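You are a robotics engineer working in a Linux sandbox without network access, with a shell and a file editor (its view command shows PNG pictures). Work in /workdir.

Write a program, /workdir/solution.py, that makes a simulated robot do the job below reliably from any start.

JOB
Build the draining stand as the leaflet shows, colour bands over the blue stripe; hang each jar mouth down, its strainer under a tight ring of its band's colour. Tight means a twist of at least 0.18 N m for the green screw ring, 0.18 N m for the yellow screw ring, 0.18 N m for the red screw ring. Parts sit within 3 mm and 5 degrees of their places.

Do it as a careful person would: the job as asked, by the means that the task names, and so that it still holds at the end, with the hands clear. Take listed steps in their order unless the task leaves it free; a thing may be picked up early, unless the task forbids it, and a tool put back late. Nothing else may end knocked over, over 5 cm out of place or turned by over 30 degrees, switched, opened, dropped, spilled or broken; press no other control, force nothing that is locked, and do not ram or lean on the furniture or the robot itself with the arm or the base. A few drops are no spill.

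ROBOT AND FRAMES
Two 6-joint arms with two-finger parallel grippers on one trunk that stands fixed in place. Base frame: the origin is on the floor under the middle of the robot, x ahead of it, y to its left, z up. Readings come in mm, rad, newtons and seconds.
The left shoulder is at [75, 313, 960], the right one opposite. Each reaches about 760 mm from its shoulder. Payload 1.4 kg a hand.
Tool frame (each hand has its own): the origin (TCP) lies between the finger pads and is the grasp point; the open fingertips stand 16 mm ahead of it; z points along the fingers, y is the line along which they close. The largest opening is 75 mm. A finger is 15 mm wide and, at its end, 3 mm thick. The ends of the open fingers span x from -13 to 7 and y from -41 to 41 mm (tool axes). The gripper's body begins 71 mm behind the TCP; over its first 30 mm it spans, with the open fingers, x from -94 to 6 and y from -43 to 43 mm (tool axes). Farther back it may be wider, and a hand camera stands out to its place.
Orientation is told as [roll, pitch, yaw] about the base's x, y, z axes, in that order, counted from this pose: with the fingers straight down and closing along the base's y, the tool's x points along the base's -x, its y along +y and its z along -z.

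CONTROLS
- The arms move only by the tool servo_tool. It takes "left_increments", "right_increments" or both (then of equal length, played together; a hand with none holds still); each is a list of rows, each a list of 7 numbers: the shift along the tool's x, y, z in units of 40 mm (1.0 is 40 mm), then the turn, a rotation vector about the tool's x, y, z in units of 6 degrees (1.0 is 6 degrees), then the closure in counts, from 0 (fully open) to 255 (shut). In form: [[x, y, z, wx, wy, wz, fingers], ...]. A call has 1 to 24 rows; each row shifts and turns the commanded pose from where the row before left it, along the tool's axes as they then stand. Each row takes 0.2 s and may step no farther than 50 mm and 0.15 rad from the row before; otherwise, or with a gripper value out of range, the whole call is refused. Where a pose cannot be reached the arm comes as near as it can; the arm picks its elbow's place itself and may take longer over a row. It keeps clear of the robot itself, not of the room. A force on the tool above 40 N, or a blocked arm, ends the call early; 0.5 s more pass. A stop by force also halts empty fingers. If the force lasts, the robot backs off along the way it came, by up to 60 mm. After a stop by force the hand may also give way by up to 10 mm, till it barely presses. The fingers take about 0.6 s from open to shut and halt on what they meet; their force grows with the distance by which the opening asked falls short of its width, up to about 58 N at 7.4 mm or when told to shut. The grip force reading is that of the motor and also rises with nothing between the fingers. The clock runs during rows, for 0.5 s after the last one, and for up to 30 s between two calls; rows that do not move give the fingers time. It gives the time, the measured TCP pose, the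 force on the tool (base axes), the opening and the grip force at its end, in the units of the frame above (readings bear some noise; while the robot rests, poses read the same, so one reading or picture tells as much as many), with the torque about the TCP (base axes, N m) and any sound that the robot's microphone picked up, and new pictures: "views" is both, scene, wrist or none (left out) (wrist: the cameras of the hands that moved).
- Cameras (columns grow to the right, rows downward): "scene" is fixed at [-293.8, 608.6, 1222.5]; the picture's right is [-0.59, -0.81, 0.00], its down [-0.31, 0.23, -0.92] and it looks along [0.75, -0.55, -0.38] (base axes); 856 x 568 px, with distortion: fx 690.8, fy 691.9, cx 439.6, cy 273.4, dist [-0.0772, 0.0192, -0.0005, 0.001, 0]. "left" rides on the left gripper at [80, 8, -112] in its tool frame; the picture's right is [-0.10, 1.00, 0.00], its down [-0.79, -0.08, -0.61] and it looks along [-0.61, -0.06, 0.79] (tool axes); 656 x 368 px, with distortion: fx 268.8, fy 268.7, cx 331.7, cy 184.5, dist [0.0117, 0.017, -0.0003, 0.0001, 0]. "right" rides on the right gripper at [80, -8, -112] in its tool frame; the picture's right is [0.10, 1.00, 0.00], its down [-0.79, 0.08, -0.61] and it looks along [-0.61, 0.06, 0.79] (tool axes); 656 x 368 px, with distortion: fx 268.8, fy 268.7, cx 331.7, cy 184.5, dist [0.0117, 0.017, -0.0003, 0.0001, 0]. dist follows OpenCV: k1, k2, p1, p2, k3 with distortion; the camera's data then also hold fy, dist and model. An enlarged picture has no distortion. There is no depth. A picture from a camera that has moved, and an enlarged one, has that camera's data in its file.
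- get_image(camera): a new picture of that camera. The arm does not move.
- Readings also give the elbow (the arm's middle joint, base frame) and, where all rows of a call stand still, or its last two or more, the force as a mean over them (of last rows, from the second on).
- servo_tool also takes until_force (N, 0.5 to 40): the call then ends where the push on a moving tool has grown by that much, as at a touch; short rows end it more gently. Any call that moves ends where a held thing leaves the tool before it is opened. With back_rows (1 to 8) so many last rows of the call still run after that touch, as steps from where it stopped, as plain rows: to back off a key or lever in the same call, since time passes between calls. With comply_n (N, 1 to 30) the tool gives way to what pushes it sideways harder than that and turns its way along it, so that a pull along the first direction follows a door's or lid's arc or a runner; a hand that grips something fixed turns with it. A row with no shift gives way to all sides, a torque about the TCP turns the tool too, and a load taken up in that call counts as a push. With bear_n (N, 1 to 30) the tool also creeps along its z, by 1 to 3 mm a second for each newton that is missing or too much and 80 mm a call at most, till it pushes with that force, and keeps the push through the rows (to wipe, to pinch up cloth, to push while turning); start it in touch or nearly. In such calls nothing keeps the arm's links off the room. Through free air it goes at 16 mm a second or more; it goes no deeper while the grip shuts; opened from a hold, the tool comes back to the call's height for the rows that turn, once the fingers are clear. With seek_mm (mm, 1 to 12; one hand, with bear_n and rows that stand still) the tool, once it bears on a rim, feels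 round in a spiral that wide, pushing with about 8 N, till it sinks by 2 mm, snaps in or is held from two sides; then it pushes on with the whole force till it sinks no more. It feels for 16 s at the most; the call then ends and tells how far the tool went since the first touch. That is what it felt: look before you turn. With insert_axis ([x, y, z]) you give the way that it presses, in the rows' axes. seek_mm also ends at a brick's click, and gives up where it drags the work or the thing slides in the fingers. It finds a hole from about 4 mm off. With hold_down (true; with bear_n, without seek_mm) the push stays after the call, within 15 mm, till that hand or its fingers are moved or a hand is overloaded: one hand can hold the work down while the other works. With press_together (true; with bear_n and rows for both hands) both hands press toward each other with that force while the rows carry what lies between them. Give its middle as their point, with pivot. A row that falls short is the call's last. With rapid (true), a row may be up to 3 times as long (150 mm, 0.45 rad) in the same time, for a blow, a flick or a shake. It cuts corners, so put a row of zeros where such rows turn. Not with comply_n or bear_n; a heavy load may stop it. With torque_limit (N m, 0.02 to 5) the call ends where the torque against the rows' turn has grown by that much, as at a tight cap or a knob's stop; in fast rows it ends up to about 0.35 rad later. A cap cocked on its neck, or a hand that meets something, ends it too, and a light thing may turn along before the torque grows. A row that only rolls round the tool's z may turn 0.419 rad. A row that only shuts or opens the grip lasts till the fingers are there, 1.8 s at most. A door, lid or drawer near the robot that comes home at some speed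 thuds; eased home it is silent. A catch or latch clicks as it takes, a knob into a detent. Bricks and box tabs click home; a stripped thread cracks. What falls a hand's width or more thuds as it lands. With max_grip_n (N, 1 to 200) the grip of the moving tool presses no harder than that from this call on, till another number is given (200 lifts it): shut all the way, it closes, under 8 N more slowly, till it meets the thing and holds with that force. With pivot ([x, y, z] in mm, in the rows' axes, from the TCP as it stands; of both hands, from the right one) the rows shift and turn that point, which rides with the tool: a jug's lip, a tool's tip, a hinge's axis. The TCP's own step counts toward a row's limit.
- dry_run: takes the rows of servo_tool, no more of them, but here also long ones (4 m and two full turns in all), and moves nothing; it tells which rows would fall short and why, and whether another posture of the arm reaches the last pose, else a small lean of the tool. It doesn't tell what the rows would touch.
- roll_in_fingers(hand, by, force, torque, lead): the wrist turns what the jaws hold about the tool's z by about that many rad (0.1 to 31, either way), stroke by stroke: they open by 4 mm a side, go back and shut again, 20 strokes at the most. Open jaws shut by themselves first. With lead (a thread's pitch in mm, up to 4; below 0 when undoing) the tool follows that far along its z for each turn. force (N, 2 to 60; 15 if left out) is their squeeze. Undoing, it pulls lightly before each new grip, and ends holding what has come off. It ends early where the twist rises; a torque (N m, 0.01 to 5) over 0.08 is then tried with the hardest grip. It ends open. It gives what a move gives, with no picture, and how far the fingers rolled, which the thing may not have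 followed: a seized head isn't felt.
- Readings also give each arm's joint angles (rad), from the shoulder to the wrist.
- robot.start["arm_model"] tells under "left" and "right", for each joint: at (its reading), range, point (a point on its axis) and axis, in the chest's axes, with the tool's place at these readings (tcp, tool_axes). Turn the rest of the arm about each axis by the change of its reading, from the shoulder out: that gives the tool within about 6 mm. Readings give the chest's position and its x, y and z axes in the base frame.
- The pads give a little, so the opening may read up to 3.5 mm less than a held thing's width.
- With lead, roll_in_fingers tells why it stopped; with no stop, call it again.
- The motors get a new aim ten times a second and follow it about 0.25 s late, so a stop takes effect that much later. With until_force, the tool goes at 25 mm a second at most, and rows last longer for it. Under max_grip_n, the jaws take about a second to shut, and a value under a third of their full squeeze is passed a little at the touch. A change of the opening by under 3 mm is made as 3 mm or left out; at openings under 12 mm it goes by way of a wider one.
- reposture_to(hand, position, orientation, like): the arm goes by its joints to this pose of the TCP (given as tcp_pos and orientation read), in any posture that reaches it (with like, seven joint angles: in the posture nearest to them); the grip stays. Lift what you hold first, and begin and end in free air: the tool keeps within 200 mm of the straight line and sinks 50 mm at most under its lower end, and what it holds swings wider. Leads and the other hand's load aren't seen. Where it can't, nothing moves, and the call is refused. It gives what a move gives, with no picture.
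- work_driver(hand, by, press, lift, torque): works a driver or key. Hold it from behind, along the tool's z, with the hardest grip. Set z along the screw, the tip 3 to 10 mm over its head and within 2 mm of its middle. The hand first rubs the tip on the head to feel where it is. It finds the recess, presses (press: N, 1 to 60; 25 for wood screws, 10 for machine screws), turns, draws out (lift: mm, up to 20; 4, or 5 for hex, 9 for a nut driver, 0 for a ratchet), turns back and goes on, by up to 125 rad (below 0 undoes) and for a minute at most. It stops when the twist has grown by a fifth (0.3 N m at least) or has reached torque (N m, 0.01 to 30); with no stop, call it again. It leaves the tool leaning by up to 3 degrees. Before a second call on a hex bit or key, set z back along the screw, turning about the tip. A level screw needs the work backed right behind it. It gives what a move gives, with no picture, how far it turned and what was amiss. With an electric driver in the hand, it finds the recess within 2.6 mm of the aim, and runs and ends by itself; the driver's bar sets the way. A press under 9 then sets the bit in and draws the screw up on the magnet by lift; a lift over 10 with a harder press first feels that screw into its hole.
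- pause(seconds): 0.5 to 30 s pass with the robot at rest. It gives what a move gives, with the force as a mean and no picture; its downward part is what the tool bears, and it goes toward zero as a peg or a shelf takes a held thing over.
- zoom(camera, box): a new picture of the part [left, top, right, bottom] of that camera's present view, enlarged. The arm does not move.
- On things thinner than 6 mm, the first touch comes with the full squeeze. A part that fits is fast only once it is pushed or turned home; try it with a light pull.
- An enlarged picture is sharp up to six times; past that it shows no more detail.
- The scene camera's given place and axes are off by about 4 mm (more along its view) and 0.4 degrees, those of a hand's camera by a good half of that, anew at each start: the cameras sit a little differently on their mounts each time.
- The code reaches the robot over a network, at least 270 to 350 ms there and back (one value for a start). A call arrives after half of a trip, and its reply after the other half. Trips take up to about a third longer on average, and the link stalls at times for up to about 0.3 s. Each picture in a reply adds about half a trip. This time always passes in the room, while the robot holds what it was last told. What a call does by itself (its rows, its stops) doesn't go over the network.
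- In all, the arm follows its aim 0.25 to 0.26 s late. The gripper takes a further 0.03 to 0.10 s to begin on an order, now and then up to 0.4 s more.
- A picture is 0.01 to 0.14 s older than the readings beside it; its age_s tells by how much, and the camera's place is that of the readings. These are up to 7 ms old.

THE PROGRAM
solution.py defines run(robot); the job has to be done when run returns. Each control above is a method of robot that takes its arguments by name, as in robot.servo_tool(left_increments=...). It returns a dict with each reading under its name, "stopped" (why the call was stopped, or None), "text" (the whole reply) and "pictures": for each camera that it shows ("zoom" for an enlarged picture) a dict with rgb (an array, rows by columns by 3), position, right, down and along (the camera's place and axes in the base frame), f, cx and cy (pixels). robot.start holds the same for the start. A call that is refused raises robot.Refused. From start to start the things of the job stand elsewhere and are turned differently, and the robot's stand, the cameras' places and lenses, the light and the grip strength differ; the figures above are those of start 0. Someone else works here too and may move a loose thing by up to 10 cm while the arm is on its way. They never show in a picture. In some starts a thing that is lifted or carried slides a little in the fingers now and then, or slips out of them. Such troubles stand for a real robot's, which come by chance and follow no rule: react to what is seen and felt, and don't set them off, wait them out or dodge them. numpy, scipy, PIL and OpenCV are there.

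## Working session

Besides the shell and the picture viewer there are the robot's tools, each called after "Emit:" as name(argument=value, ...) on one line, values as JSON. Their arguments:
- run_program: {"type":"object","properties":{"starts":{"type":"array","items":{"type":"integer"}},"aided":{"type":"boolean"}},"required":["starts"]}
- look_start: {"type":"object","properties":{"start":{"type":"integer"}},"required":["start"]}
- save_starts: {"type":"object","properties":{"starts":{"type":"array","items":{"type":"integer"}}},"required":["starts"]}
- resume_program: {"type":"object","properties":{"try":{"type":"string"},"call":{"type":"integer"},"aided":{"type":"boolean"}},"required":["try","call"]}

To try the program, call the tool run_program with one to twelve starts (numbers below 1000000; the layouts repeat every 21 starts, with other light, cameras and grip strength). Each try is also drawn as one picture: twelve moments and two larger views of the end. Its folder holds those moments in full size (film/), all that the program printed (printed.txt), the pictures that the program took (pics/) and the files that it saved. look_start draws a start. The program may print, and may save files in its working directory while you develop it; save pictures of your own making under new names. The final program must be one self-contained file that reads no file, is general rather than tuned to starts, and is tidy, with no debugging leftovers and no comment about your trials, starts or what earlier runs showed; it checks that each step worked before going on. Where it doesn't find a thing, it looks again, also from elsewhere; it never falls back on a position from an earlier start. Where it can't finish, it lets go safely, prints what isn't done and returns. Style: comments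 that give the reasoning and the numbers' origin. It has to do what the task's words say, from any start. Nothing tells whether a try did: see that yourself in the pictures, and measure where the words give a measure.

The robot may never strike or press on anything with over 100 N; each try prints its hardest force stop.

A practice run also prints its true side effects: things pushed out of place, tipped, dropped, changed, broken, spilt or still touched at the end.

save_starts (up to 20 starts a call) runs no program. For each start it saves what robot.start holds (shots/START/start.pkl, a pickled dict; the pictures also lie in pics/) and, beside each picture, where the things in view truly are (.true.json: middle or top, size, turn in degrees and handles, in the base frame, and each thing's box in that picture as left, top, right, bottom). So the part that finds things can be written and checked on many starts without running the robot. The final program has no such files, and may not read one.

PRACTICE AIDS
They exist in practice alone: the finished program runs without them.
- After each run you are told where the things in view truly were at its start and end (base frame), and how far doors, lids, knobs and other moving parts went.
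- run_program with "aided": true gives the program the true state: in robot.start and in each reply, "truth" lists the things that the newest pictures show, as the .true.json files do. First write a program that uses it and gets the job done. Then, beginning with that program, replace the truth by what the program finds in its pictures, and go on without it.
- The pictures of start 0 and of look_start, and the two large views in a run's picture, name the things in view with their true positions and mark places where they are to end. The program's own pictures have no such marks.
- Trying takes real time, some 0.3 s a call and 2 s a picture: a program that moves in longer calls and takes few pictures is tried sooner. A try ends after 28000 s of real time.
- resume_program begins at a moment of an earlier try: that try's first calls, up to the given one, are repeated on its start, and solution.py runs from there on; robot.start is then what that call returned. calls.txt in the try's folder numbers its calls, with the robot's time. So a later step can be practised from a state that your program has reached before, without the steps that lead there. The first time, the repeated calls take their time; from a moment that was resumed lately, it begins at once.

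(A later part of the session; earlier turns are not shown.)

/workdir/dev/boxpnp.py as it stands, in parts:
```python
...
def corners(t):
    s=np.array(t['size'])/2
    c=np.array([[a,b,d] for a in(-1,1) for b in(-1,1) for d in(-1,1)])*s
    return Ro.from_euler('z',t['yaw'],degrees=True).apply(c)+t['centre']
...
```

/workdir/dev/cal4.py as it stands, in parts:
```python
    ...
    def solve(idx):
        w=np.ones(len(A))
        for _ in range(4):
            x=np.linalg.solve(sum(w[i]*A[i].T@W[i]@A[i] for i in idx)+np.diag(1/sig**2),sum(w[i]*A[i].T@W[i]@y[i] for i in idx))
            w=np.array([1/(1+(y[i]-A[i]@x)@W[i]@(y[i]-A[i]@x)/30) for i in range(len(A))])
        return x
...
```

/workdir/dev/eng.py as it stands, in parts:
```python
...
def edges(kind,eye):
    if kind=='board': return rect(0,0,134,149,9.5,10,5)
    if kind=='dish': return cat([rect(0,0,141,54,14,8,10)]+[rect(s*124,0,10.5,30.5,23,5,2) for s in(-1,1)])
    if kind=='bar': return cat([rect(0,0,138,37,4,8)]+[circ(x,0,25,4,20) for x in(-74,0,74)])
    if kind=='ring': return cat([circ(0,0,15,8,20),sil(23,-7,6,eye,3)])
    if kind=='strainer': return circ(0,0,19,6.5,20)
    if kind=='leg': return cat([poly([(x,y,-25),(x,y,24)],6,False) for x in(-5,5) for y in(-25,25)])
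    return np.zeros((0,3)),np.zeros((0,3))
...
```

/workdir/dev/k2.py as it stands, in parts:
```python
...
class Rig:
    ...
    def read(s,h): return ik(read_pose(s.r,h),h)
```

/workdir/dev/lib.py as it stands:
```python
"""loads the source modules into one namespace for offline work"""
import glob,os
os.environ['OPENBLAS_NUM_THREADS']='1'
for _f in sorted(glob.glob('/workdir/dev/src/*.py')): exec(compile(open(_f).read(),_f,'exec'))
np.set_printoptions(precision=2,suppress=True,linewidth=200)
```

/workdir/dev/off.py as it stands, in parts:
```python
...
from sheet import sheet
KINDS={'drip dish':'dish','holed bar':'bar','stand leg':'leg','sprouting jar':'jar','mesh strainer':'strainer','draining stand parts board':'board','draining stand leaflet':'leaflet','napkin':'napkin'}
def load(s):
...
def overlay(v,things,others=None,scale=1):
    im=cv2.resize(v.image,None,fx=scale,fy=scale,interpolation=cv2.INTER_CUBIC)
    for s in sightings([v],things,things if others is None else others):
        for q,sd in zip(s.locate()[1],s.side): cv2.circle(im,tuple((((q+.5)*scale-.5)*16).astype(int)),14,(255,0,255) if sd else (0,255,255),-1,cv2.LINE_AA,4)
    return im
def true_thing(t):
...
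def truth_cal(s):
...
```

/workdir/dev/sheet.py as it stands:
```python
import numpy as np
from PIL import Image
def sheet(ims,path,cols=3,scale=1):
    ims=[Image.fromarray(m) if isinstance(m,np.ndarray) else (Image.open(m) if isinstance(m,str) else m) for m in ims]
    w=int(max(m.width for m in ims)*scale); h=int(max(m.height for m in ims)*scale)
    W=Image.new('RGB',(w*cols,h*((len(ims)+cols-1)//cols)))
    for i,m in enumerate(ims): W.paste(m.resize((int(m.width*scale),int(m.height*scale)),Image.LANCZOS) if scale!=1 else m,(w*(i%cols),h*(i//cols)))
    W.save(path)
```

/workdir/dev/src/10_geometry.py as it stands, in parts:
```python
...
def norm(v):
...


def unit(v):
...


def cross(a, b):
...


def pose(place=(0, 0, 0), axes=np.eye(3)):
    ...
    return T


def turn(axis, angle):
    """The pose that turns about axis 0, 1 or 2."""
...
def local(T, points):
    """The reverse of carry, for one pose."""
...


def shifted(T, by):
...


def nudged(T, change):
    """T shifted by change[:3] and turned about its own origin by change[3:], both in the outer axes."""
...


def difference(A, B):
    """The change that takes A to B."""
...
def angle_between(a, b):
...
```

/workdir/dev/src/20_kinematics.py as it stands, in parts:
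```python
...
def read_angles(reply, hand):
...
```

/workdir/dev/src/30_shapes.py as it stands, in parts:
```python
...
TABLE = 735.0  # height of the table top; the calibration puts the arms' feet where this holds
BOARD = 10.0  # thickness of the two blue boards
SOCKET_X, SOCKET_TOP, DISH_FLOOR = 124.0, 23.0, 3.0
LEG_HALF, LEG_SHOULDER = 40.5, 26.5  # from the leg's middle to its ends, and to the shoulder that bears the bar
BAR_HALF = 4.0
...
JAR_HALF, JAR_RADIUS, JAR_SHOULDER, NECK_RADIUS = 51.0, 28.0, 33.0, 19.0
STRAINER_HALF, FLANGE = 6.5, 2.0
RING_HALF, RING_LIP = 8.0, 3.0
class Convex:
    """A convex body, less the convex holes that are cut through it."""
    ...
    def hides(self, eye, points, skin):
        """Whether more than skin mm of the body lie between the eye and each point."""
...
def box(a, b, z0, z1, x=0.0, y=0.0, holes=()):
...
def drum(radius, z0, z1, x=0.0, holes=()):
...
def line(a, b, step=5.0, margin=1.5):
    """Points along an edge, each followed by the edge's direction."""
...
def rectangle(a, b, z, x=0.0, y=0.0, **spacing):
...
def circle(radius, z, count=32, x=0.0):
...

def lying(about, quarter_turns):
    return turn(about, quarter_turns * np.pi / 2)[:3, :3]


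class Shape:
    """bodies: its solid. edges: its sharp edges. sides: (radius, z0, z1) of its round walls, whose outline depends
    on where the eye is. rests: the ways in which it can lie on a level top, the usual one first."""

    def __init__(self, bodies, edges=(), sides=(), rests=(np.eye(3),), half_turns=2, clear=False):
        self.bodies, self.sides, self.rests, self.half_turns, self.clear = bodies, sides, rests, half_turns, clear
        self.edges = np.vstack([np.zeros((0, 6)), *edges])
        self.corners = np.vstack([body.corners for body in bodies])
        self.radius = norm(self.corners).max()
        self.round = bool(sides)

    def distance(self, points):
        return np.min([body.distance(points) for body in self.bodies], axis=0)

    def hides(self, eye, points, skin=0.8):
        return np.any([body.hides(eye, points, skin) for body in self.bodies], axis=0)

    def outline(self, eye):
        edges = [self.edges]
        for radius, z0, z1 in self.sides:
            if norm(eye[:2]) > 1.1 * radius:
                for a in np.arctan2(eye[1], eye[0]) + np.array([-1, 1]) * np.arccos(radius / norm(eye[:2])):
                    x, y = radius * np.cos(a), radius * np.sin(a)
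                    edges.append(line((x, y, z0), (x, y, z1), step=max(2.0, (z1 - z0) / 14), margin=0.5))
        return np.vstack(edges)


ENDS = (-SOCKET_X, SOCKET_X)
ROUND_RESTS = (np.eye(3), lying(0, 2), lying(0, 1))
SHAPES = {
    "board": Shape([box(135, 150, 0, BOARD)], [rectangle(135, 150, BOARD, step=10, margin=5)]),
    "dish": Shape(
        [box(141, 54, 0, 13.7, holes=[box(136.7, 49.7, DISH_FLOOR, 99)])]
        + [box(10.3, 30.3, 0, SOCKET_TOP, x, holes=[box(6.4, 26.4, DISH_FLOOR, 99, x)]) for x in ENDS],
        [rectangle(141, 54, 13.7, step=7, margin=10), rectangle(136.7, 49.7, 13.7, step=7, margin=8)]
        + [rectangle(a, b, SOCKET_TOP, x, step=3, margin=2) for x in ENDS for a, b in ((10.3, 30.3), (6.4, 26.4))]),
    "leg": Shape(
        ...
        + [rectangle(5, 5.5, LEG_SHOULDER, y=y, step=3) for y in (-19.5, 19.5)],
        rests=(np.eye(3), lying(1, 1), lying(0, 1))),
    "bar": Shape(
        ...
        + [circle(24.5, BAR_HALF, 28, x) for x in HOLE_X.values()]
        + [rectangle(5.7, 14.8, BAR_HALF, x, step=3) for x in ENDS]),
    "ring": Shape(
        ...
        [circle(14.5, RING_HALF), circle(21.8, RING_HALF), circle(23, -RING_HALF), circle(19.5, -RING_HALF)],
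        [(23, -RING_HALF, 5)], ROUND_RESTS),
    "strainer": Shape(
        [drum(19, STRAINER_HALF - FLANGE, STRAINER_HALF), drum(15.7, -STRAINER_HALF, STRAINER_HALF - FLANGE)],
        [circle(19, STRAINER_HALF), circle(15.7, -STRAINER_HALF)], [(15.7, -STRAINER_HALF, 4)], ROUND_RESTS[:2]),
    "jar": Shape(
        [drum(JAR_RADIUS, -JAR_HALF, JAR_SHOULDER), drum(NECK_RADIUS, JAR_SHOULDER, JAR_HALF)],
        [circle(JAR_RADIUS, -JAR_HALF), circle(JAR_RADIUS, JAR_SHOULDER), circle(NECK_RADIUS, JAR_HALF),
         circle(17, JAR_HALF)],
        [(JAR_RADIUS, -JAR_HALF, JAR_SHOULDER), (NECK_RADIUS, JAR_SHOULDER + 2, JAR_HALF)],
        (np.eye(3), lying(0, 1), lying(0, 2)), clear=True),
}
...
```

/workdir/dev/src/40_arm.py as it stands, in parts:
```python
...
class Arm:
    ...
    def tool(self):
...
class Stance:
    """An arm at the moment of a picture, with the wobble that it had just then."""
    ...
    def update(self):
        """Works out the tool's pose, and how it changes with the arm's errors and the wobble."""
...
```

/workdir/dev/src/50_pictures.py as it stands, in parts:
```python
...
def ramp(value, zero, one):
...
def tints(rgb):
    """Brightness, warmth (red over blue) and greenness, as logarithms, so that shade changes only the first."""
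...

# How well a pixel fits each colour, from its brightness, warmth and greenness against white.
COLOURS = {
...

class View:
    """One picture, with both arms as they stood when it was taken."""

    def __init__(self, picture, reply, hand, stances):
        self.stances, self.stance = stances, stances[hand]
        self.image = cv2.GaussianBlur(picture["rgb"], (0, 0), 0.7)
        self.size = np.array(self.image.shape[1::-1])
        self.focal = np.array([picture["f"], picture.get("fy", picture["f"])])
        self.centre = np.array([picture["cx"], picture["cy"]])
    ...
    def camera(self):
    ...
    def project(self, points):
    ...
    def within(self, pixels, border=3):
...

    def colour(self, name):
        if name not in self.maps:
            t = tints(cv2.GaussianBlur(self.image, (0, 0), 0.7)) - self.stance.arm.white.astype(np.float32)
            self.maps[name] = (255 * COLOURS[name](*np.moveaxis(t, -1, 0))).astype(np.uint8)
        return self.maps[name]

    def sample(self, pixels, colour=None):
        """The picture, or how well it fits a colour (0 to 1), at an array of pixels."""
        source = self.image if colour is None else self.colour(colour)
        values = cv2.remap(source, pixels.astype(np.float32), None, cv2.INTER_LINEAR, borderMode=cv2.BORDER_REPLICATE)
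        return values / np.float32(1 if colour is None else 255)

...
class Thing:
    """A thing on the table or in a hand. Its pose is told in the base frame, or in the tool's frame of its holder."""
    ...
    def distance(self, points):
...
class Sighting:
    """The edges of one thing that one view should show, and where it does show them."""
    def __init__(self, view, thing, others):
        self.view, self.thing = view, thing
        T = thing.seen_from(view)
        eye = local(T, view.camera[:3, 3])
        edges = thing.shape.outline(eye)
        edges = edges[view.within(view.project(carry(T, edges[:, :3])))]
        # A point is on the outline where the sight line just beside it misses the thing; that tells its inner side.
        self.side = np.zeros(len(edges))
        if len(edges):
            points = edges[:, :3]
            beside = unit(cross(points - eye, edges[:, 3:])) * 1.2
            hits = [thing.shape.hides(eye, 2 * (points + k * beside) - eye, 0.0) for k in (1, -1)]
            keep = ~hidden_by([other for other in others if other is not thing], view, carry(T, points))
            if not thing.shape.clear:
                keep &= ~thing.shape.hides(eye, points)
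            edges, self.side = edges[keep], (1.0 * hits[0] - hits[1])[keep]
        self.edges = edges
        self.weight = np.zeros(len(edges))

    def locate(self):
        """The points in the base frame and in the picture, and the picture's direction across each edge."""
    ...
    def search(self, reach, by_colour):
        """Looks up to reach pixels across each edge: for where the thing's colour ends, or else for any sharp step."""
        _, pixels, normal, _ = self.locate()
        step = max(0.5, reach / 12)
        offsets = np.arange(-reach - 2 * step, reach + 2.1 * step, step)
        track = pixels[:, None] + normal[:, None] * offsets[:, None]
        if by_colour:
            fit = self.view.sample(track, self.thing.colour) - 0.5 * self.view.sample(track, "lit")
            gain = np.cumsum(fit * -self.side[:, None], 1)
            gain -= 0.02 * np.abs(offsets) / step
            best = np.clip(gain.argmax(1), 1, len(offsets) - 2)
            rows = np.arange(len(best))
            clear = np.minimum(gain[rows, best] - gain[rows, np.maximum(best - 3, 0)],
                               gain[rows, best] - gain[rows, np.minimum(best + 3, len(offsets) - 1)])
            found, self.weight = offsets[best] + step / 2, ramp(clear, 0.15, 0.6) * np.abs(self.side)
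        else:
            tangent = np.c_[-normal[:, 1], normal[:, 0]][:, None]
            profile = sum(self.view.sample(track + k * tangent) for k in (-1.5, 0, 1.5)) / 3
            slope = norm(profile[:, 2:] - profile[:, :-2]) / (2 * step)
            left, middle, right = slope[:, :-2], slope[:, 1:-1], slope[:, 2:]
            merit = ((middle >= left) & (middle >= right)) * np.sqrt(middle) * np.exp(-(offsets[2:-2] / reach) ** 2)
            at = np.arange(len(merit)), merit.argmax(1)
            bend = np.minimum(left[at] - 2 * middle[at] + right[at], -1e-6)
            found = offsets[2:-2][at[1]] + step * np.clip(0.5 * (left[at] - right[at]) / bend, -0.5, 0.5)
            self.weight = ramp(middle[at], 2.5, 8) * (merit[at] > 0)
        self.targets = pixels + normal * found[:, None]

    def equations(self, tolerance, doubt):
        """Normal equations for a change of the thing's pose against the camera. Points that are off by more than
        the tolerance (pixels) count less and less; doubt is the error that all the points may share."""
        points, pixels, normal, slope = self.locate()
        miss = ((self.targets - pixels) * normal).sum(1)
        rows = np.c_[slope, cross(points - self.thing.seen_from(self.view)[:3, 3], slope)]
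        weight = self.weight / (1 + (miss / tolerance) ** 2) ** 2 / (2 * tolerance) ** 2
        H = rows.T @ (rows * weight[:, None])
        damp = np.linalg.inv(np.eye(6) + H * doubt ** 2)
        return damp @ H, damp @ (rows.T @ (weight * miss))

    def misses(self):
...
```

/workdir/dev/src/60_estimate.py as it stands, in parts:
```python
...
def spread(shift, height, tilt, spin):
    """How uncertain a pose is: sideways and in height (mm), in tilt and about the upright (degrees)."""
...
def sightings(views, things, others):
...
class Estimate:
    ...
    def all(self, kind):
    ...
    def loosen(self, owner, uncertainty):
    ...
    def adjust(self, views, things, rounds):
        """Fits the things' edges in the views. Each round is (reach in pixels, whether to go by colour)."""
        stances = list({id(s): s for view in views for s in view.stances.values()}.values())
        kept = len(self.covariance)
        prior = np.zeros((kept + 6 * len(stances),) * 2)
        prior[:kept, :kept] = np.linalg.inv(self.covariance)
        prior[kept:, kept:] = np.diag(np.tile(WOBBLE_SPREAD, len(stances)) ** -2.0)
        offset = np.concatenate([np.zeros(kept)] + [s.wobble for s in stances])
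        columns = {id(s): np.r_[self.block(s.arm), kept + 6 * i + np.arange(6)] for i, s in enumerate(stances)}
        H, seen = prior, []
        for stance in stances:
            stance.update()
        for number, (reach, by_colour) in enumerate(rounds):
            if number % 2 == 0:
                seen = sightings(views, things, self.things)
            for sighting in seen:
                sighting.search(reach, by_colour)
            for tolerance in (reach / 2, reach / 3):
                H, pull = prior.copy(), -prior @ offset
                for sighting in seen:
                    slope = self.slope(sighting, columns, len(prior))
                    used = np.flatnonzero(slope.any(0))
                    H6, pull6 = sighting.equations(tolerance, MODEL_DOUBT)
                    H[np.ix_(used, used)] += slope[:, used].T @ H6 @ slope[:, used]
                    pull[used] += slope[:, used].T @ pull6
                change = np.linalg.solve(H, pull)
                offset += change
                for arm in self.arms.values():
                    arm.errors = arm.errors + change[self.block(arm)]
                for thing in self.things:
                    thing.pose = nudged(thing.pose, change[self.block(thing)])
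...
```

View /workdir/view/a.png

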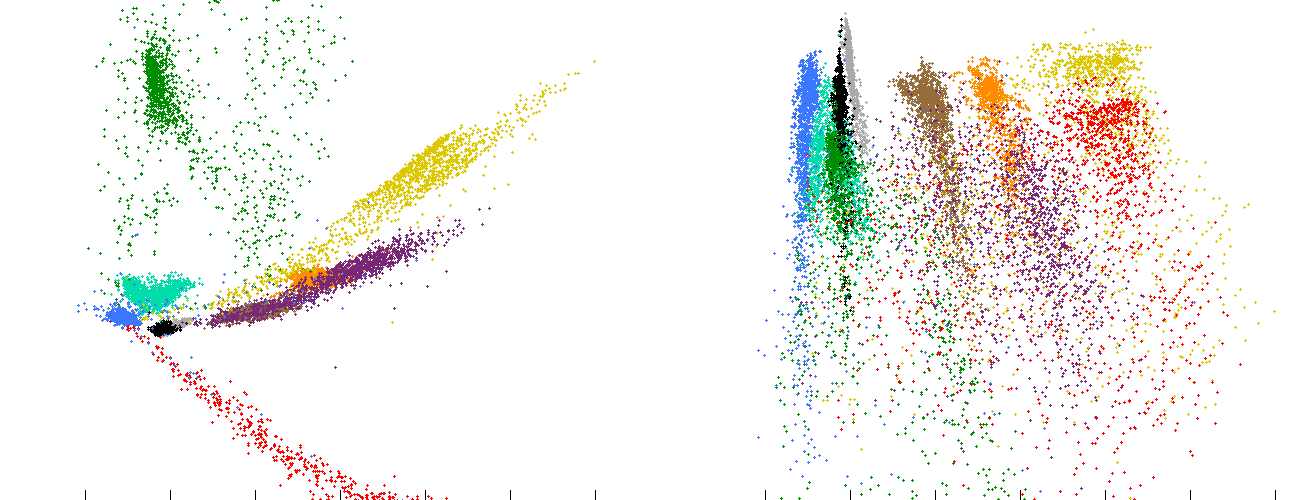

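```bash
cd /workdir/dev && python - <<'EOF'
import re
p='src/50_pictures.py'; s=open(p).read()
a=s.index('# How well a pixel fits'); b=s.index('class View:')
s=s[:a]+'''# How well a pixel fits each colour, from its brightness v, warmth w and greenness g against white. The limits lie
# half way between the materials: (w, g) is about (0.45, 0.05) for the table, (0.8, 0.16) for the wooden parts,
# (-0.23, 0.04) for the boards, (-0.1, 0.11) for the jars and (-0.05, -0.01) for the strainers' steel.
COLOURS = {
    "lit": lambda v, w, g: np.maximum(ramp(v, -1.6, -1.25), ramp(np.hypot(w, 2 * g), 0.5, 0.8) * ramp(v, -2.2, -1.8)),
    "table": lambda v, w, g: ramp(w, 0.18, 0.28) * ramp(w, 0.72, 0.62) * ramp(np.abs(g - 0.05), 0.07, 0.045),
    "blue": lambda v, w, g: ramp(w, -0.08, -0.16) * ramp(g, 0.085, 0.06),
    "navy": lambda v, w, g: ramp(w, -0.15, -0.4),
    "white": lambda v, w, g: ramp(np.abs(w - 0.03), 0.19, 0.1) * ramp(np.abs(g), 0.065, 0.035) * ramp(v, -1.1, -0.7),
    "steel": lambda v, w, g: ramp(np.abs(w + 0.02), 0.15, 0.09) * ramp(g, 0.028, 0.008) * ramp(g, -0.08, -0.05),
    "jade": lambda v, w, g: ramp(g - 0.2 * np.maximum(w, 0), 0.05, 0.08) * ramp(w, 0.35, 0.25) * ramp(g, 0.3, 0.22),
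    "wood": lambda v, w, g: ramp(w, 0.5, 0.68) * ramp(g, 0.085, 0.125) * ramp(g - 0.27 * w, 0.03, -0.02),
    "green": lambda v, w, g: ramp(g - 0.25 * np.maximum(w, 0), 0.22, 0.4) * ramp(w, 0.6, 0.4),
    "yellow": lambda v, w, g: ramp(w, 0.6, 0.9) * ramp(g - 0.25 * w, 0.0, 0.07),
    "red": lambda v, w, g: ramp(g, -0.1, -0.3),
}


'''+s[b:]
a=s.index('    def colour(self, name):'); b=s.index('    def sample(')
s=s[:a]+'''    def colour(self, name):
        if name not in self.maps:
            t = tints(cv2.GaussianBlur(self.image, (0, 0), 0.7)) - self.stance.arm.white.astype(np.float32)
            v, w, g = np.moveaxis(t, -1, 0)
            shade = 1 - 0.35 * np.clip(v, -1.5, 0)  # the cameras' tone curve makes colours stronger in the shade
            fit = COLOURS[name](v, w / shade, g / shade)
            self.maps[name] = (255 * (fit if name == "lit" else fit * COLOURS["lit"](v, w, g))).astype(np.uint8)
        return self.maps[name]

'''+s[b:]
s=s.replace('''        """Looks up to reach pixels across each edge: for where the thing's colour ends, or else for any sharp step."""
        _, pixels, normal, _ = self.locate()
''','''        """Looks up to reach mm across each edge: for where the thing's colour ends, or else for any sharp step."""
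        _, pixels, normal, slope = self.locate()
        self.reach = reach = max(3.0 if by_colour else 2.0, reach * np.median(norm(slope)))
''')
s=s.replace('''    def equations(self, tolerance, doubt):''','''    def equations(self, share, doubt):''').replace('''Points that are off by more than
        the tolerance (pixels) count less and less; doubt is the error that all the points may share."""
''','''Points that are off by more than
        this share of the reach count less and less; doubt is the error that all the points may have in common."""
        tolerance = share * self.reach
''')
s+='''    def contrast(self):
        """For each point of the outline, how much more of the thing's colour lies just inside than just outside."""
        _, pixels, normal, slope = self.locate()
        inward = normal * (self.side * np.clip(2 * norm(slope), 2, 8))[:, None]
        track = np.stack([pixels + inward, pixels - inward], 1)
        colour, lit = self.view.sample(track, self.thing.colour), self.view.sample(track, "lit")
        return (colour[:, 0] - colour[:, 1])[(self.side != 0) & (lit[:, 0] > 0.5)]

'''
open(p,'w').write(s)
p='src/60_estimate.py'; s=open(p).read()
s=s.replace('for tolerance in (reach / 2, reach / 3):','for share in (1 / 2, 1 / 3):').replace('equations(tolerance, MODEL','equations(share, MODEL').replace('(reach in pixels,','(reach in mm,')
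open(p,'w').write(s)
p='src/30_shapes.py'; s=open(p).read()
s=s.replace('''depends
    on where the eye is. rests: the ways in which it can lie on a level top, the usual one first."""

    def __init__(self, bodies, edges=(), sides=(), rests=(np.eye(3),), half_turns=2, clear=False):
        self.bodies, self.sides, self.rests, self.half_turns, self.clear = bodies, sides, rests, half_turns, clear
''','''depends
    on where the eye is. rests: the ways in which it can lie on a level top, the usual one first."""

    def __init__(self, bodies, edges=(), sides=(), rests=(), clear=False):
        self.bodies, self.sides, self.rests, self.clear = bodies, sides, rests, clear
''')
a=s.index('def lying('); b=s.index('class Shape:')
s=s[:a]+'''class Rest:
    """One way to lie: turned by so many quarter turns about x or y, with the origin at this height. level is the
    height at which its cross-section is easiest to see, and it looks the same again after a spin of period."""

    def __init__(self, about, quarters, height, level, period):
        self.pose = shifted(turn(about, quarters * np.pi / 2), height * UP)
        self.level, self.period = level, period * DEG


'''+s[b:]
s=s.replace("ROUND_RESTS = (np.eye(3), lying(0, 2), lying(0, 1))\n","LEAFLET = np.array([(x, y, z) for x in (-210, 210) for y, z in ((-96.5, 1), (43, 265), (46, 263), (-93.5, 0))])\n")
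s=s.replace('''[rectangle(135, 150, BOARD, step=10, margin=5)]),''','''[rectangle(135, 150, BOARD, step=10, margin=5)],
                   rests=[Rest(0, 0, 0, 9, 180)]),
    "leaflet": Shape(
        [Convex(LEAFLET), Convex(np.vstack([LEAFLET[[0, 1, 4, 5]] * [0.9, 1, 0.9], [(-190, 96, 0), (190, 96, 0)]]))],
        [line(*LEAFLET[list(ends)], step=12) for ends in ((0, 4), (0, 1), (4, 5), (1, 5))], rests=[Rest(0, 0, 0, 3, 360)]),
    "cloth": Shape([box(105, 52, 0, 55)], rests=[Rest(0, 0, 0, 15, 180)]),''')
s=s.replace('''for a, b in ((10.3, 30.3), (6.4, 26.4))]),''','''for a, b in ((10.3, 30.3), (6.4, 26.4))],
        rests=[Rest(0, 0, 0, 2.5, 180)]),''')
s=s.replace("rests=(np.eye(3), lying(1, 1), lying(0, 1))),","rests=[Rest(0, 0, LEG_HALF, 45, 180), Rest(1, 1, 5, 9, 360), Rest(0, 1, 25, 30, 360)]),")
s=s.replace("+ [rectangle(5.7, 14.8, BAR_HALF, x, step=3) for x in ENDS]),","+ [rectangle(5.7, 14.8, BAR_HALF, x, step=3) for x in ENDS],\n        rests=[Rest(0, 0, 20, 23, 180), Rest(0, 0, BAR_HALF, 7, 180)]),  # it comes on trestles, 16 mm high")
s=s.replace("[(23, -RING_HALF, 5)], ROUND_RESTS),","[(23, -RING_HALF, 5)], [Rest(0, 0, RING_HALF, 14, 0), Rest(0, 2, RING_HALF, 2, 0), Rest(0, 1, 23, 38, 360)]),")
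s=s.replace("[(15.7, -STRAINER_HALF, 4)], ROUND_RESTS[:2]),","[(15.7, -STRAINER_HALF, 4)],\n        [Rest(0, 0, STRAINER_HALF, 12, 0), Rest(0, 2, STRAINER_HALF, 1.5, 0)]),")
s=s.replace("(np.eye(3), lying(0, 1), lying(0, 2)), clear=True),","[Rest(0, 0, JAR_HALF, 45, 0), Rest(0, 1, JAR_RADIUS, JAR_RADIUS, 360), Rest(0, 2, JAR_HALF, 57, 0)], clear=True),")
open(p,'w').write(s)
EOF
cat > src/70_finding.py <<'EOF'

# ----------------------------------------------------------------------------------------------------------------
# Finding things. All views vote on where a colour lies over the table; the thing's cross-section is slid over
# these votes, and the best guesses are then fitted to the pictures' edges.
# ----------------------------------------------------------------------------------------------------------------

WHOLE_TABLE = ((170, -700), (930, 760))  # what lies beyond, neither arm can reach
LOOKS = {"board": "blue", "leaflet": "white", "cloth": "white", "dish": "white", "bar": "wood", "leg": "wood",
         "jar": "jade", "strainer": "steel"}
LEVEL, LOOSE = spread(20, 0.2, 0.1, 20), spread(20, 12, 25, 25)  # lying flat on a known top, or anyhow
VIEW_DOUBT = spread(0.7, 0.7, 0.3, 0.3)  # what a single view may be off by


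def ground(things, points):
    """Height of the table, board or dish floor under the points."""
    height = np.full(np.shape(points)[:-1], TABLE)
    for thing in things:
        if thing.kind in ("board", "dish"):
            inside = (np.abs((points[..., :2] - thing.pose[:2, 3]) @ thing.pose[:2, :2]) < thing.shape.corners.max(0)[:2])
            height = np.where(inside.all(-1), TABLE + (BOARD if thing.kind == "board" else DISH_FLOOR), height)
    return height


def votes(views, colour, points):
    """The share of the views that see the colour at each point; near views count most."""
    yes, seen = 0, 0.05
    for view in views:
        pixels = view.project(points)
        weight = view.within(pixels) * np.minimum(1, 400 / norm(points - view.camera[:3, 3])) ** 2
        yes, seen = yes + weight * view.sample(pixels, colour), seen + weight * view.sample(pixels, "lit")
    return (yes / seen).astype(np.float32)


def guesses(kind, colour, views, things, area, count, rests=None):
    """Up to count poses for each way of lying, as (score, pose), best first."""
    shape = SHAPES[kind]
    cell = np.clip(shape.radius / 12, 3, 10)
    border = shape.radius + 4 * cell
    xs, ys = (np.arange(a - border, b + border, cell) for a, b in zip(*area))
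    flat = np.stack(np.broadcast_arrays(xs[:, None], ys, 0.0), -1)
    floor = ground([] if kind in ("board", "dish", "leaflet") else things, flat)
    steps = cell * np.arange(-int(border / cell), int(border / cell) + 1)
    found = []
    for rest in shape.rests if rests is None else rests:
        share = votes(views, colour, flat + (floor + rest.level)[..., None] * UP)
        patch = np.stack(np.broadcast_arrays(steps[:, None], steps, rest.level), -1)
        spins = np.arange(0, rest.period + 1e-6, max(4 * DEG, 1.5 * cell / shape.radius))
        scores = []
        for spin in spins:
            inside = (shape.distance(local(turn(2, spin) @ rest.pose, patch)) < 0.2).astype(np.float32)
            rim = cv2.dilate(inside, cv2.getStructuringElement(cv2.MORPH_ELLIPSE, (7, 7))) - inside
            scores.append(cv2.filter2D(share, -1, inside / inside.sum() - 0.7 * rim / rim.sum()))
        score, best_spin = np.max(scores, 0), spins[np.argmax(scores, 0)]
        score[((flat[..., :2] < area[0]) | (flat[..., :2] > area[1])).any(-1)] = 0
        for other in things:
            if other.kind not in ("board", "dish") or kind in ("board", "leaflet", "cloth"):
                if other.holder is None and (other.kind == kind or other.colour == colour):
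                    score[other.distance(flat + (floor + rest.level)[..., None] * UP) < cell] = 0
        for _ in range(count):
            at = np.unravel_index(score.argmax(), score.shape)
            if score[at] > 0.1:
                found.append((score[at], pose(flat[at] + floor[at] * UP) @ turn(2, best_spin[at]) @ rest.pose))
            score[norm(flat - flat[at]) < 0.9 * shape.radius] = 0
    return sorted(found, key=lambda guess: -guess[0])


def refine(thing, views, others, uncertainty, rounds):
    """Fits one thing to the views, which stay as they are."""
    start, seen = thing.pose, []
    for number, (reach, by_colour) in enumerate(rounds):
        if number % 2 == 0:
            seen = sightings(views, [thing], others)
        for sighting in seen:
            sighting.search(reach, by_colour)
        for share in (1 / 2, 1 / 3):
            H = np.diag(uncertainty ** -2.0)
            pull = -H @ difference(start, thing.pose)
            for sighting in seen:
                H6, pull6 = sighting.equations(share, VIEW_DOUBT)
                axes = np.eye(6)
                if thing.holder is not None:
                    axes = np.kron(np.eye(2), sighting.view.stances[thing.holder.hand].tool[:3, :3])
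                H, pull = H + axes.T @ H6 @ axes, pull + axes.T @ pull6
            thing.pose = nudged(thing.pose, np.linalg.solve(H, pull))
    return seen


def agreement(seen):
    """How well the pictures bear a pose out, from 0 to 1: half by the colour along its outline, half by its edges."""
    contrast = np.concatenate([np.zeros(3)] + [s.contrast() for s in seen])
    hits = np.concatenate([np.zeros(3)] + [s.misses() < s.reach / 2.5 for s in seen])
    return (contrast.mean() + hits.mean()) / 2


def best_views(thing, views, others, count):
    """The views that show the most of the thing from the nearest."""
    seen = sightings(views, [thing], others)
    worth = [len(s.edges) * np.median(norm(s.locate()[3])) for s in seen]
    return [seen[i].view for i in np.argsort(worth)[::-1][:count]]


def laid_flat(thing, things):
    """The thing's pose set exactly on the top under it, if it lies nearly so; else None."""
    floor = ground([other for other in things if other is not thing], thing.pose[:3, 3])
    for rest in thing.shape.rests:
        up = thing.pose[:3, :3] @ rest.pose[2, :3]
        if thing.shape.round and rest.period:
            up = unit(UP - thing.pose[:3, 2] * thing.pose[2, 2])
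        rise = floor + rest.pose[2, 3] - thing.pose[2, 3]
        if angle_between(up, UP) < 5 * DEG and abs(rise) < 2.5:
            return nudged(thing.pose, np.r_[0, 0, rise, cross(up, UP)])
    return None


def find(kind, colour, views, things, area=WHOLE_TABLE, count=1):
    """Up to count things of a kind that are not among the known ones, as (agreement, thing), best first."""
    fitted = []
    for _, T in guesses(kind, colour, views, things, area, count + 1):
        thing = Thing(kind, T, colour)
        near = best_views(thing, views, things, 6)
        reach = max(10, thing.shape.radius / 5)
        rounds = [(reach, True), (reach, True), (reach / 2, True), (reach / 3, True), (3, False), (1.5, False)]
        merit = agreement(refine(thing, near, things, LEVEL if thing.shape.radius > 145 else LOOSE, rounds))
        fitted.append((merit, thing))
    found = []
    for merit, thing in sorted(fitted, key=lambda fit: -fit[0]):
        if all(other.distance(thing.pose[:3, 3]) > 8 and norm(other.pose[:3, 3] - thing.pose[:3, 3]) > 25
               for _, other in found):
            found.append((merit, thing))
    return found[:count]

EOF
cat >> off.py <<'EOF'
def calibrated(s):
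    arms,views,tr=load(s); e,w=pickle.load(open('/workdir/dev/truecal.pkl','rb'))[s]
    for h in HANDS: arms[h].errors=e[h]
    for v,x in zip(views,w): v.stance.wobble=x; v.stance.update()
    return arms,views,tr
def versus(th,tr):
    k={'cloth':'napkin'}.get(th.kind,th.kind); c=[t for t in tr if t['kind']==k]
    if not c: return 0,0,'?'
    t=min(c,key=lambda t:norm(th.pose[:3,3]-t['centre'])); T=true_thing(t).pose if k!='napkin' else pose(t['centre'])
    d=norm(th.pose[:3,3]-T[:3,3]); tilt=np.arccos(np.clip(th.pose[2,2],-1,1))/DEG
    a=abs(tilt-t.get('tilt',0)) if th.shape.round else abs((np.arctan2(th.pose[1,0],th.pose[0,0])/DEG-t.get('yaw',0)+90)%180-90)+tilt
    return d,a,'T%d'%t['tilt'] if t.get('tilt') else ''
EOF
cat > t_find.py <<'EOF'
from off import *
for s in map(int,sys.argv[1:]):
    arms,views,tr=calibrated(s); things=[]; t0=time.time(); o=''
    for k,c,n in [('dish',0,1),('bar',0,1),('board',0,2),('leaflet',0,1),('ring','green',1),('ring','yellow',1),('ring','red',1),('leg',0,2),('jar',0,3),('strainer',0,3)]:
        if k=='bar': things+=[t for m,t in find('board','blue',views,things,count=2)]
        if k=='board': things=[t for t in things if t.kind!='board']
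        F=find(k,c or LOOKS[k],views,things,count=n+1); things+=[t for m,t in F[:n]]
        o+=' '+(c or k)[:4]+' '+','.join('%.2f'%m+('' if i>=n or (lambda v:v[0]<3 and v[1]<4)(versus(t,tr)) else '[%.0f %.0f%s]'%versus(t,tr)) for i,(m,t) in enumerate(F))
    print(s,'%.0fs'%(time.time()-t0),o.replace('0.','.'))
EOF
(python t_find.py 0 1 2 3 4 5 & python t_find.py 6 7 8 9 10 11 ; wait) 2>&1 | tail -30
```

```text
6 15s  dish .70,.25 bar .59,.18 boar .76,.73,.22 leaf .56[9 1],.07 gree .81,.45 yell .57[1 12],.43 red .71[2 5],.29 leg .40[19 108],.39[3 8],.38 jar .56[8 1],.46,.38[3 5T90],.18 stra .60[3 3],.55[207 11],.55[7 156],.51
7 15s  dish .84,.30 bar .77,.36 boar .84,.64,.23 leaf .26[653 6],.14 gree .76,.31 yell .87,.37 red .85,.31 leg .62[2 4],.60[3 4],.45 jar .63[14 179],.45[4 6],.38[6 8T90],.18 stra .63[6 161],.56,.43[454 10],.40
8 15s  dish .74,.31 bar .81,.46 boar .71,.68,.28 leaf .43,.29 gree .78,.35 yell .80,.33 red .86,.35 leg .77,.68[1 4],.48 jar .51[9 0],.43,.36[7 8],.21 stra .73,.69,.64,.42
9 14s  dish .86,.23 bar .71,.35 boar .85,.79,.17 leaf .40[708 0],.12 gree .69[1 5],.23 yell .65[1 6],.16 red .89,.25 leg .61[2 5],.58[3 8],.37 jar .53[6 0],.48,.30[7 5T90],.21 stra .61,.57[1 5],.53[1 5],.48
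10 15s  dish .72,.28 bar .74,.43 boar .85,.64,.16 leaf .39[700 0],.34 gree .83,.25 yell .72,.25 red .69[4 2],.27 leg .50[146 83],.49[122 146],.47 jar .43,.39[3 4],.34[6 3],.29 stra .66,.66,.55[12 157],.37
11 15s  dish .60[4 1],.20 bar .72,.35 boar .78,.64,.29 leaf .31[744 1],.29 gree .56[2 7],.22 yell .61,.29 red .71,.34 leg .61,.44[3 6],.38 jar .57,.36[4 5],.33[5 178],.23 stra .69[5 6],.64,.48[166 14],.38
0 15s  dish .84,.29 bar .80,.39 boar .89,.77,.31 leaf .65,.29 gree .86,.19 yell .84,.33 red .93,.30 leg .72,.66[2 5],.49 jar .54[7 0],.35[4 5],.32[5 2T90],.21 stra .71[249 9],.68,.64,.47
1 15s  dish .71,.17 bar .74,.44 boar .69,.58,.21 leaf .49[6 1],.13 gree .83,.25 yell .76,.28 red .69,.22 leg .58[2 5],.51[3 8],.45 jar .52[4 1],.47[8 1],.42[6 5],.19 stra .56[7 18],.55,.49[411 17],.46
2 15s  dish .77,.19 bar .79,.40 boar .74,.64,.21 leaf .53[7 0],.18 gree .66[1 6],.37 yell .73,.29 red .79,.23 leg .55,.44[5 14],.40 jar .54,.53,.42[6 7],.20 stra .67[6 150],.55[7 155],.55[212 14T26],.22
3 14s  dish .70,.27 bar .71,.35 boar .83,.64,.24 leaf .51[27 1],.32 gree .81,.29 yell .62[1 7],.31 red .76,.26 leg .54[2 4],.48[3 9],.42 jar .60,.43[3 2],.29[45 32T65],.23 stra .66,.65,.50[536 19T25],.39
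4 15s  dish .78,.24 bar .75,.35 boar .82,.61,.21 leaf .70[6 1],.10 gree .81,.26 yell .69[1 5],.34 red .80,.24 leg .55[2 6],.47[4 11],.32 jar .67,.60,.44[3 5],.18 stra .65,.63,.62[394 9],.57
5 14s  dish .68,.25 bar .86,.24 boar .81,.54,.28 leaf .69[7 1],.38 gree .91,.38 yell .83,.32 red .83,.37 leg .59,.57,.52 jar .61,.45[8 6T90],.34 stra .64,.60[6 155],.56[10 157],.55
```

```bash
cd /workdir/dev && cat > t_zoom.py <<'EOF'
from off import *
est,views,tr,seen=truth_cal(0); arms=est.arms
L=pickle.load(open('../runs/007_start0/log.pkl','rb')); ims=[]
for h,n,r,z in L:
    if n not in sys.argv[1:]: continue
    for k in HANDS: arms[k].angles=read_angles(r,k); arms[k].aim=arms[k].angles
    S={k:Stance(arms[k]) for k in HANDS}; v=View(r['pictures'][h],r,h,S); vz=View(z,r,h,S)
    k,p={'str':('strainer',(430,-221)),'jar':('jar',(425,72)),'leg':('leg',(598,380)),'ring':('ring',(409,383)),'bar':('bar',(513,490)),'sock':('dish',(540,90))}[n]
    th=min(est.all(k),key=lambda t:norm(t.pose[:2,3]-p))
    est.adjust([v],[t for t in est.things if t.kind not in('jar','strainer')],[(3,False),(2,False),(1,False)])
    est.adjust([vz],[th],[(2,False),(1,False),(.6,False),(.5,False)])
    ims.append(overlay(vz,[th],est.things))
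sheet(ims,'../view/a.png',2)
EOF
python t_zoom.py str jar
```

```text
(no output)
```

View /workdir/view/a.png

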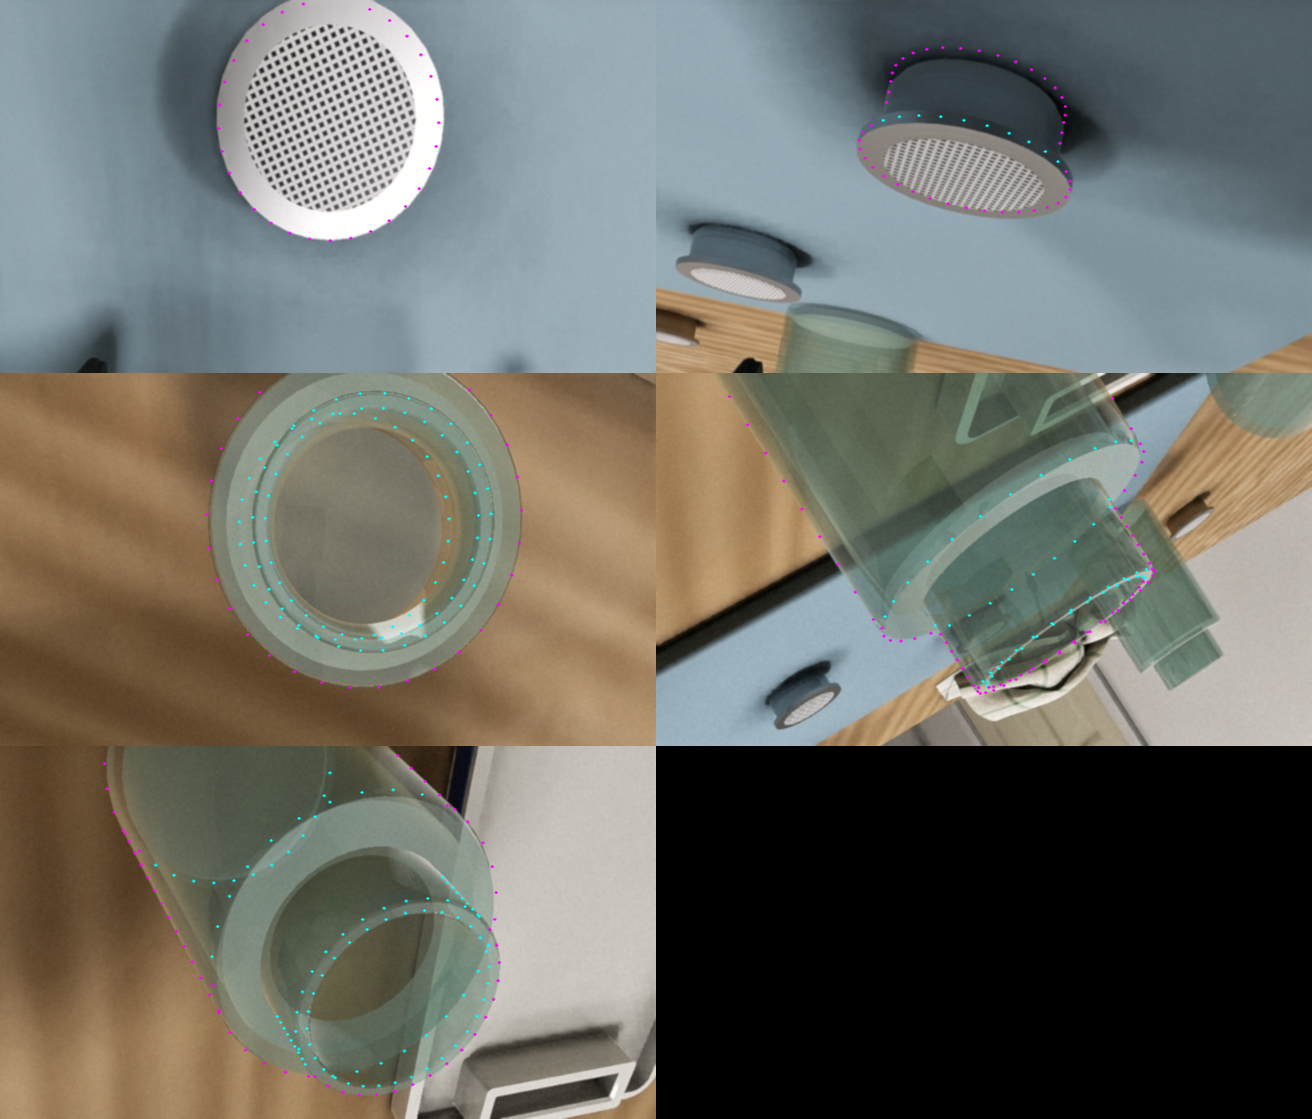

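```bash
cd /workdir/dev && cat > dims2.py <<'EOF'
from off import *
est,views,tr,seen=truth_cal(0); arms=est.arms
L=pickle.load(open('../runs/007_start0/log.pkl','rb'))
def shape(C,S,old): return Shape(old.bodies,[circle(r,z,60) for r,z in C],[tuple(s) for s in S],old.rests,old.clear)
for name,k,p,C,S,fix in[('str','strainer',(430,-221),[[19,6.5],[19,4.5],[14.3,6.5],[15,-6.5]],[[15.7,-5,4]],{0,1,5,7}),
   ('jar','jar',(425,72),[[28,-51],[28,33],[19,51],[17,51],[17,33],[25,-48],[19,33]],[[28,-45,30],[19,36,50]],{1,5,7}),
   ('ring','ring',(409,383),[[14.5,8],[21.8,8],[23,-8],[23,5],[14.5,5]],[[23,-7,4]],{1,3,5})]:
    th=min(est.all(k),key=lambda t:norm(t.pose[:2,3]-p)); V=[]; C=np.array(C,float); S=np.array(S,float); th.shape=shape(C,S,th.shape); est.loosen(th,spread(1,.3,.01,.01))
    for h,n,r,z in L:
        if n!=name: continue
        for q in HANDS: arms[q].angles=read_angles(r,q); arms[q].aim=arms[q].angles
        St={q:Stance(arms[q]) for q in HANDS}; v=View(r['pictures'][h],r,h,St); V.append(View(z,r,h,St))
        est.adjust([v],[t for t in est.things if t.kind not in('jar','strainer') or t is th],[(3,False),(2,False),(1,False)])
    for reach in(2,2,1.5,1.5,1,1,.7,.7,.5,.5):
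        th.shape=shape(C,S,th.shape); n=2*len(C)+len(S); N=n+6*len(V); H=np.diag(np.r_[[1e4 if i in fix or reach==2 else 3 for i in range(n)],np.tile([2,2,2,3e4,3e4,3e4],len(V))]); g=np.zeros(N); ms=[]
        for j,v in enumerate(V):
            s=Sighting(v,th,[]); s.search(reach,False); P,u,nn,sl=s.locate(); miss=((s.targets-u)*nn).sum(1); e=s.edges; rad=unit(e[:,:3]*[1,1,0])@th.pose[:3,:3].T
            J=np.zeros((len(e),N)); J[:,n+6*j:n+6*j+6]=-np.c_[sl,cross(P-v.stance.tool[:3,3],sl)]; rr=norm(e[:,:2])
            for i,(r,z) in enumerate(C): m=(abs(rr-r)<1e-6)&(abs(e[:,2]-z)<1e-6)&(abs(e[:,5])<.1); J[m,2*i]=(sl*rad).sum(1)[m]; J[m,2*i+1]=sl[m,2]
            for i,(r,_,_) in enumerate(S): m=(abs(rr-r)<1e-6)&(abs(e[:,5])>.9); J[m,2*len(C)+i]=(sl*rad).sum(1)[m]
            w=s.weight/(1+(miss/(s.reach/3))**2)**2; H+=J.T@(J*w[:,None]); g+=J.T@(w*miss); ms.append(np.median(abs(miss)))
        x=np.linalg.solve(H,g); C+=x[:2*len(C)].reshape(-1,2); S[:,0]+=x[2*len(C):n]
        for j,v in enumerate(V): v.stance.wobble=v.stance.wobble+x[n+6*j:n+6*j+6]; v.stance.update()
    print(name,C.round(2).tolist(),S[:,0],np.array(ms),[v.stance.wobble[:3] for v in V])
# leaflet: corners by regression over the survey views
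A=[];y=[]
for s in(1,2,4,5,6,7,9,10,11):
    arms,views,tr=calibrated(s); th=true_thing([t for t in tr if t['kind']=='leaflet'][0]); oth=[true_thing(t) for t in tr if t['kind'] in('jar','leg')]
    for g in sightings(views,[th],oth):
        g.search(9,False); P,u,nn,sl=g.locate(); miss=((g.targets-u)*nn).sum(1); e=g.edges; q=sl@th.pose[:3,:3]; f=e[:,2]/265
        A.append(np.c_[q[:,0]*np.sign(e[:,0])*(abs(e[:,3])<.1),q[:,1]*(1-f),q[:,2]*(1-f),q[:,1]*f,q[:,2]*f]*g.weight[:,None]); y.append(miss*g.weight)
A=np.vstack(A); y=np.concatenate(y); x=np.zeros(5)
for t in(4,3,2,1,1,.7,.7): w=1/(1+((y-A@x)/t)**2)**2; x=np.linalg.solve(A.T@(A*w[:,None]),A.T@(w*y))
print('leaflet',x,np.median(abs(y-A@x)))
EOF
python dims2.py
```

```text
str [[19.03, 6.42], [19.24, 4.54], [13.98, 6.57], [14.54, -6.49]] [15.84] [0.29 0.28] [array([ 0.44,  0.37, -2.05]), array([ 1.19, -0.22, -0.89])]
jar [[27.78, -51.0], [27.68, 32.93], [18.93, 50.98], [17.31, 51.02], [17.08, 32.14], [24.97, -48.16], [18.86, 32.74]] [27.93 18.94] [0.79 0.46 0.74] [array([-0.63, -0.  , -1.08]), array([-2.08,  1.36, -0.32]), array([-0.47, -0.22, -0.34])]
ring [[14.35, 8.0], [21.49, 8.01], [22.47, -8.01], [22.48, 4.92], [14.35, 8.0]] [22.73] [0.26 0.07] [array([-0.3 , -0.8 , -2.88]), array([ 3.51, -0.5 , -1.6 ])]
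leaflet [ 0.53  0.45  5.09  8.63 -1.56] 0.4321560095003206
```

```bash
cd /workdir/dev && python - <<'EOF'
p='src/30_shapes.py'; s=open(p).read()
s=s.replace("((-96.5, 1), (43, 265), (46, 263), (-93.5, 0))","((-96, 6), (51.5, 263.5), (55, 261), (-92, 0))")
s=s.replace('''        [circle(19, STRAINER_HALF), circle(15.7, -STRAINER_HALF)], [(15.7, -STRAINER_HALF, 4)],
        [Rest(0, 0, STRAINER_HALF, 12, 0), Rest(0, 2, STRAINER_HALF, 1.5, 0)]),''','''        [circle(19, STRAINER_HALF), circle(19, STRAINER_HALF - FLANGE), circle(14, STRAINER_HALF),
         circle(14.5, -STRAINER_HALF)], [(15.9, -5, 4)],
        [Rest(0, 0, STRAINER_HALF, 12, 0), Rest(0, 2, STRAINER_HALF, 1.5, 0)],
        coloured=1),  # the plug mirrors whatever it stands on''')
s=s.replace("drum(15.7, -STRAINER_HALF, STRAINER_HALF - FLANGE)","drum(15.9, -5.2, STRAINER_HALF - FLANGE),\n         drum(14.5, -STRAINER_HALF, 0)")
s=s.replace('''[circle(JAR_RADIUS, -JAR_HALF), circle(JAR_RADIUS, JAR_SHOULDER), circle(NECK_RADIUS, JAR_HALF),
         circle(17, JAR_HALF)],''','''[circle(JAR_RADIUS, -JAR_HALF), circle(JAR_RADIUS, JAR_SHOULDER), circle(NECK_RADIUS, JAR_HALF),
         circle(17.3, JAR_HALF), circle(18, JAR_SHOULDER, 20)],''')
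s=s.replace("rests=(), clear=False):\n        self.bodies, self.sides, self.rests, self.clear = bodies, sides, rests, clear\n","rests=(), clear=False, coloured=None):\n        self.bodies, self.sides, self.rests, self.clear = bodies, sides, rests, clear\n        self.coloured = bodies[:coloured]\n")
s=s.replace('the usual one first."""\n\n    def __init__(self, bodies','the usual one first. clear: its\n    far edges show through it. coloured: how many of the bodies, if not all, show its colour."""\n\n    def __init__(self, bodies')
open(p,'w').write(s)
p='src/50_pictures.py'; s=open(p).read()
s=s.replace("hits = [thing.shape.hides(eye, 2 * (points + k * beside) - eye, 0.0) for k in (1, -1)]","hits = [np.any([body.hides(eye, 2 * (points + k * beside) - eye, 0) for body in thing.shape.coloured], 0)\n                    for k in (1, -1)]")
open(p,'w').write(s)
EOF
cat > t1.py <<'EOF'
from off import *
ims=[]
for s,idx in((10,(7,13,11)),(3,(7,13,11))):
    arms,views,tr=calibrated(s)
    ims+=[views[i].image for i in idx]+[np.dstack([views[i].colour('wood'),views[i].colour('jade'),views[i].colour('steel')]) for i in idx]
sheet(ims,'../view/a.png',3,.65)
EOF
python t1.py
```

```text
(no output)
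```

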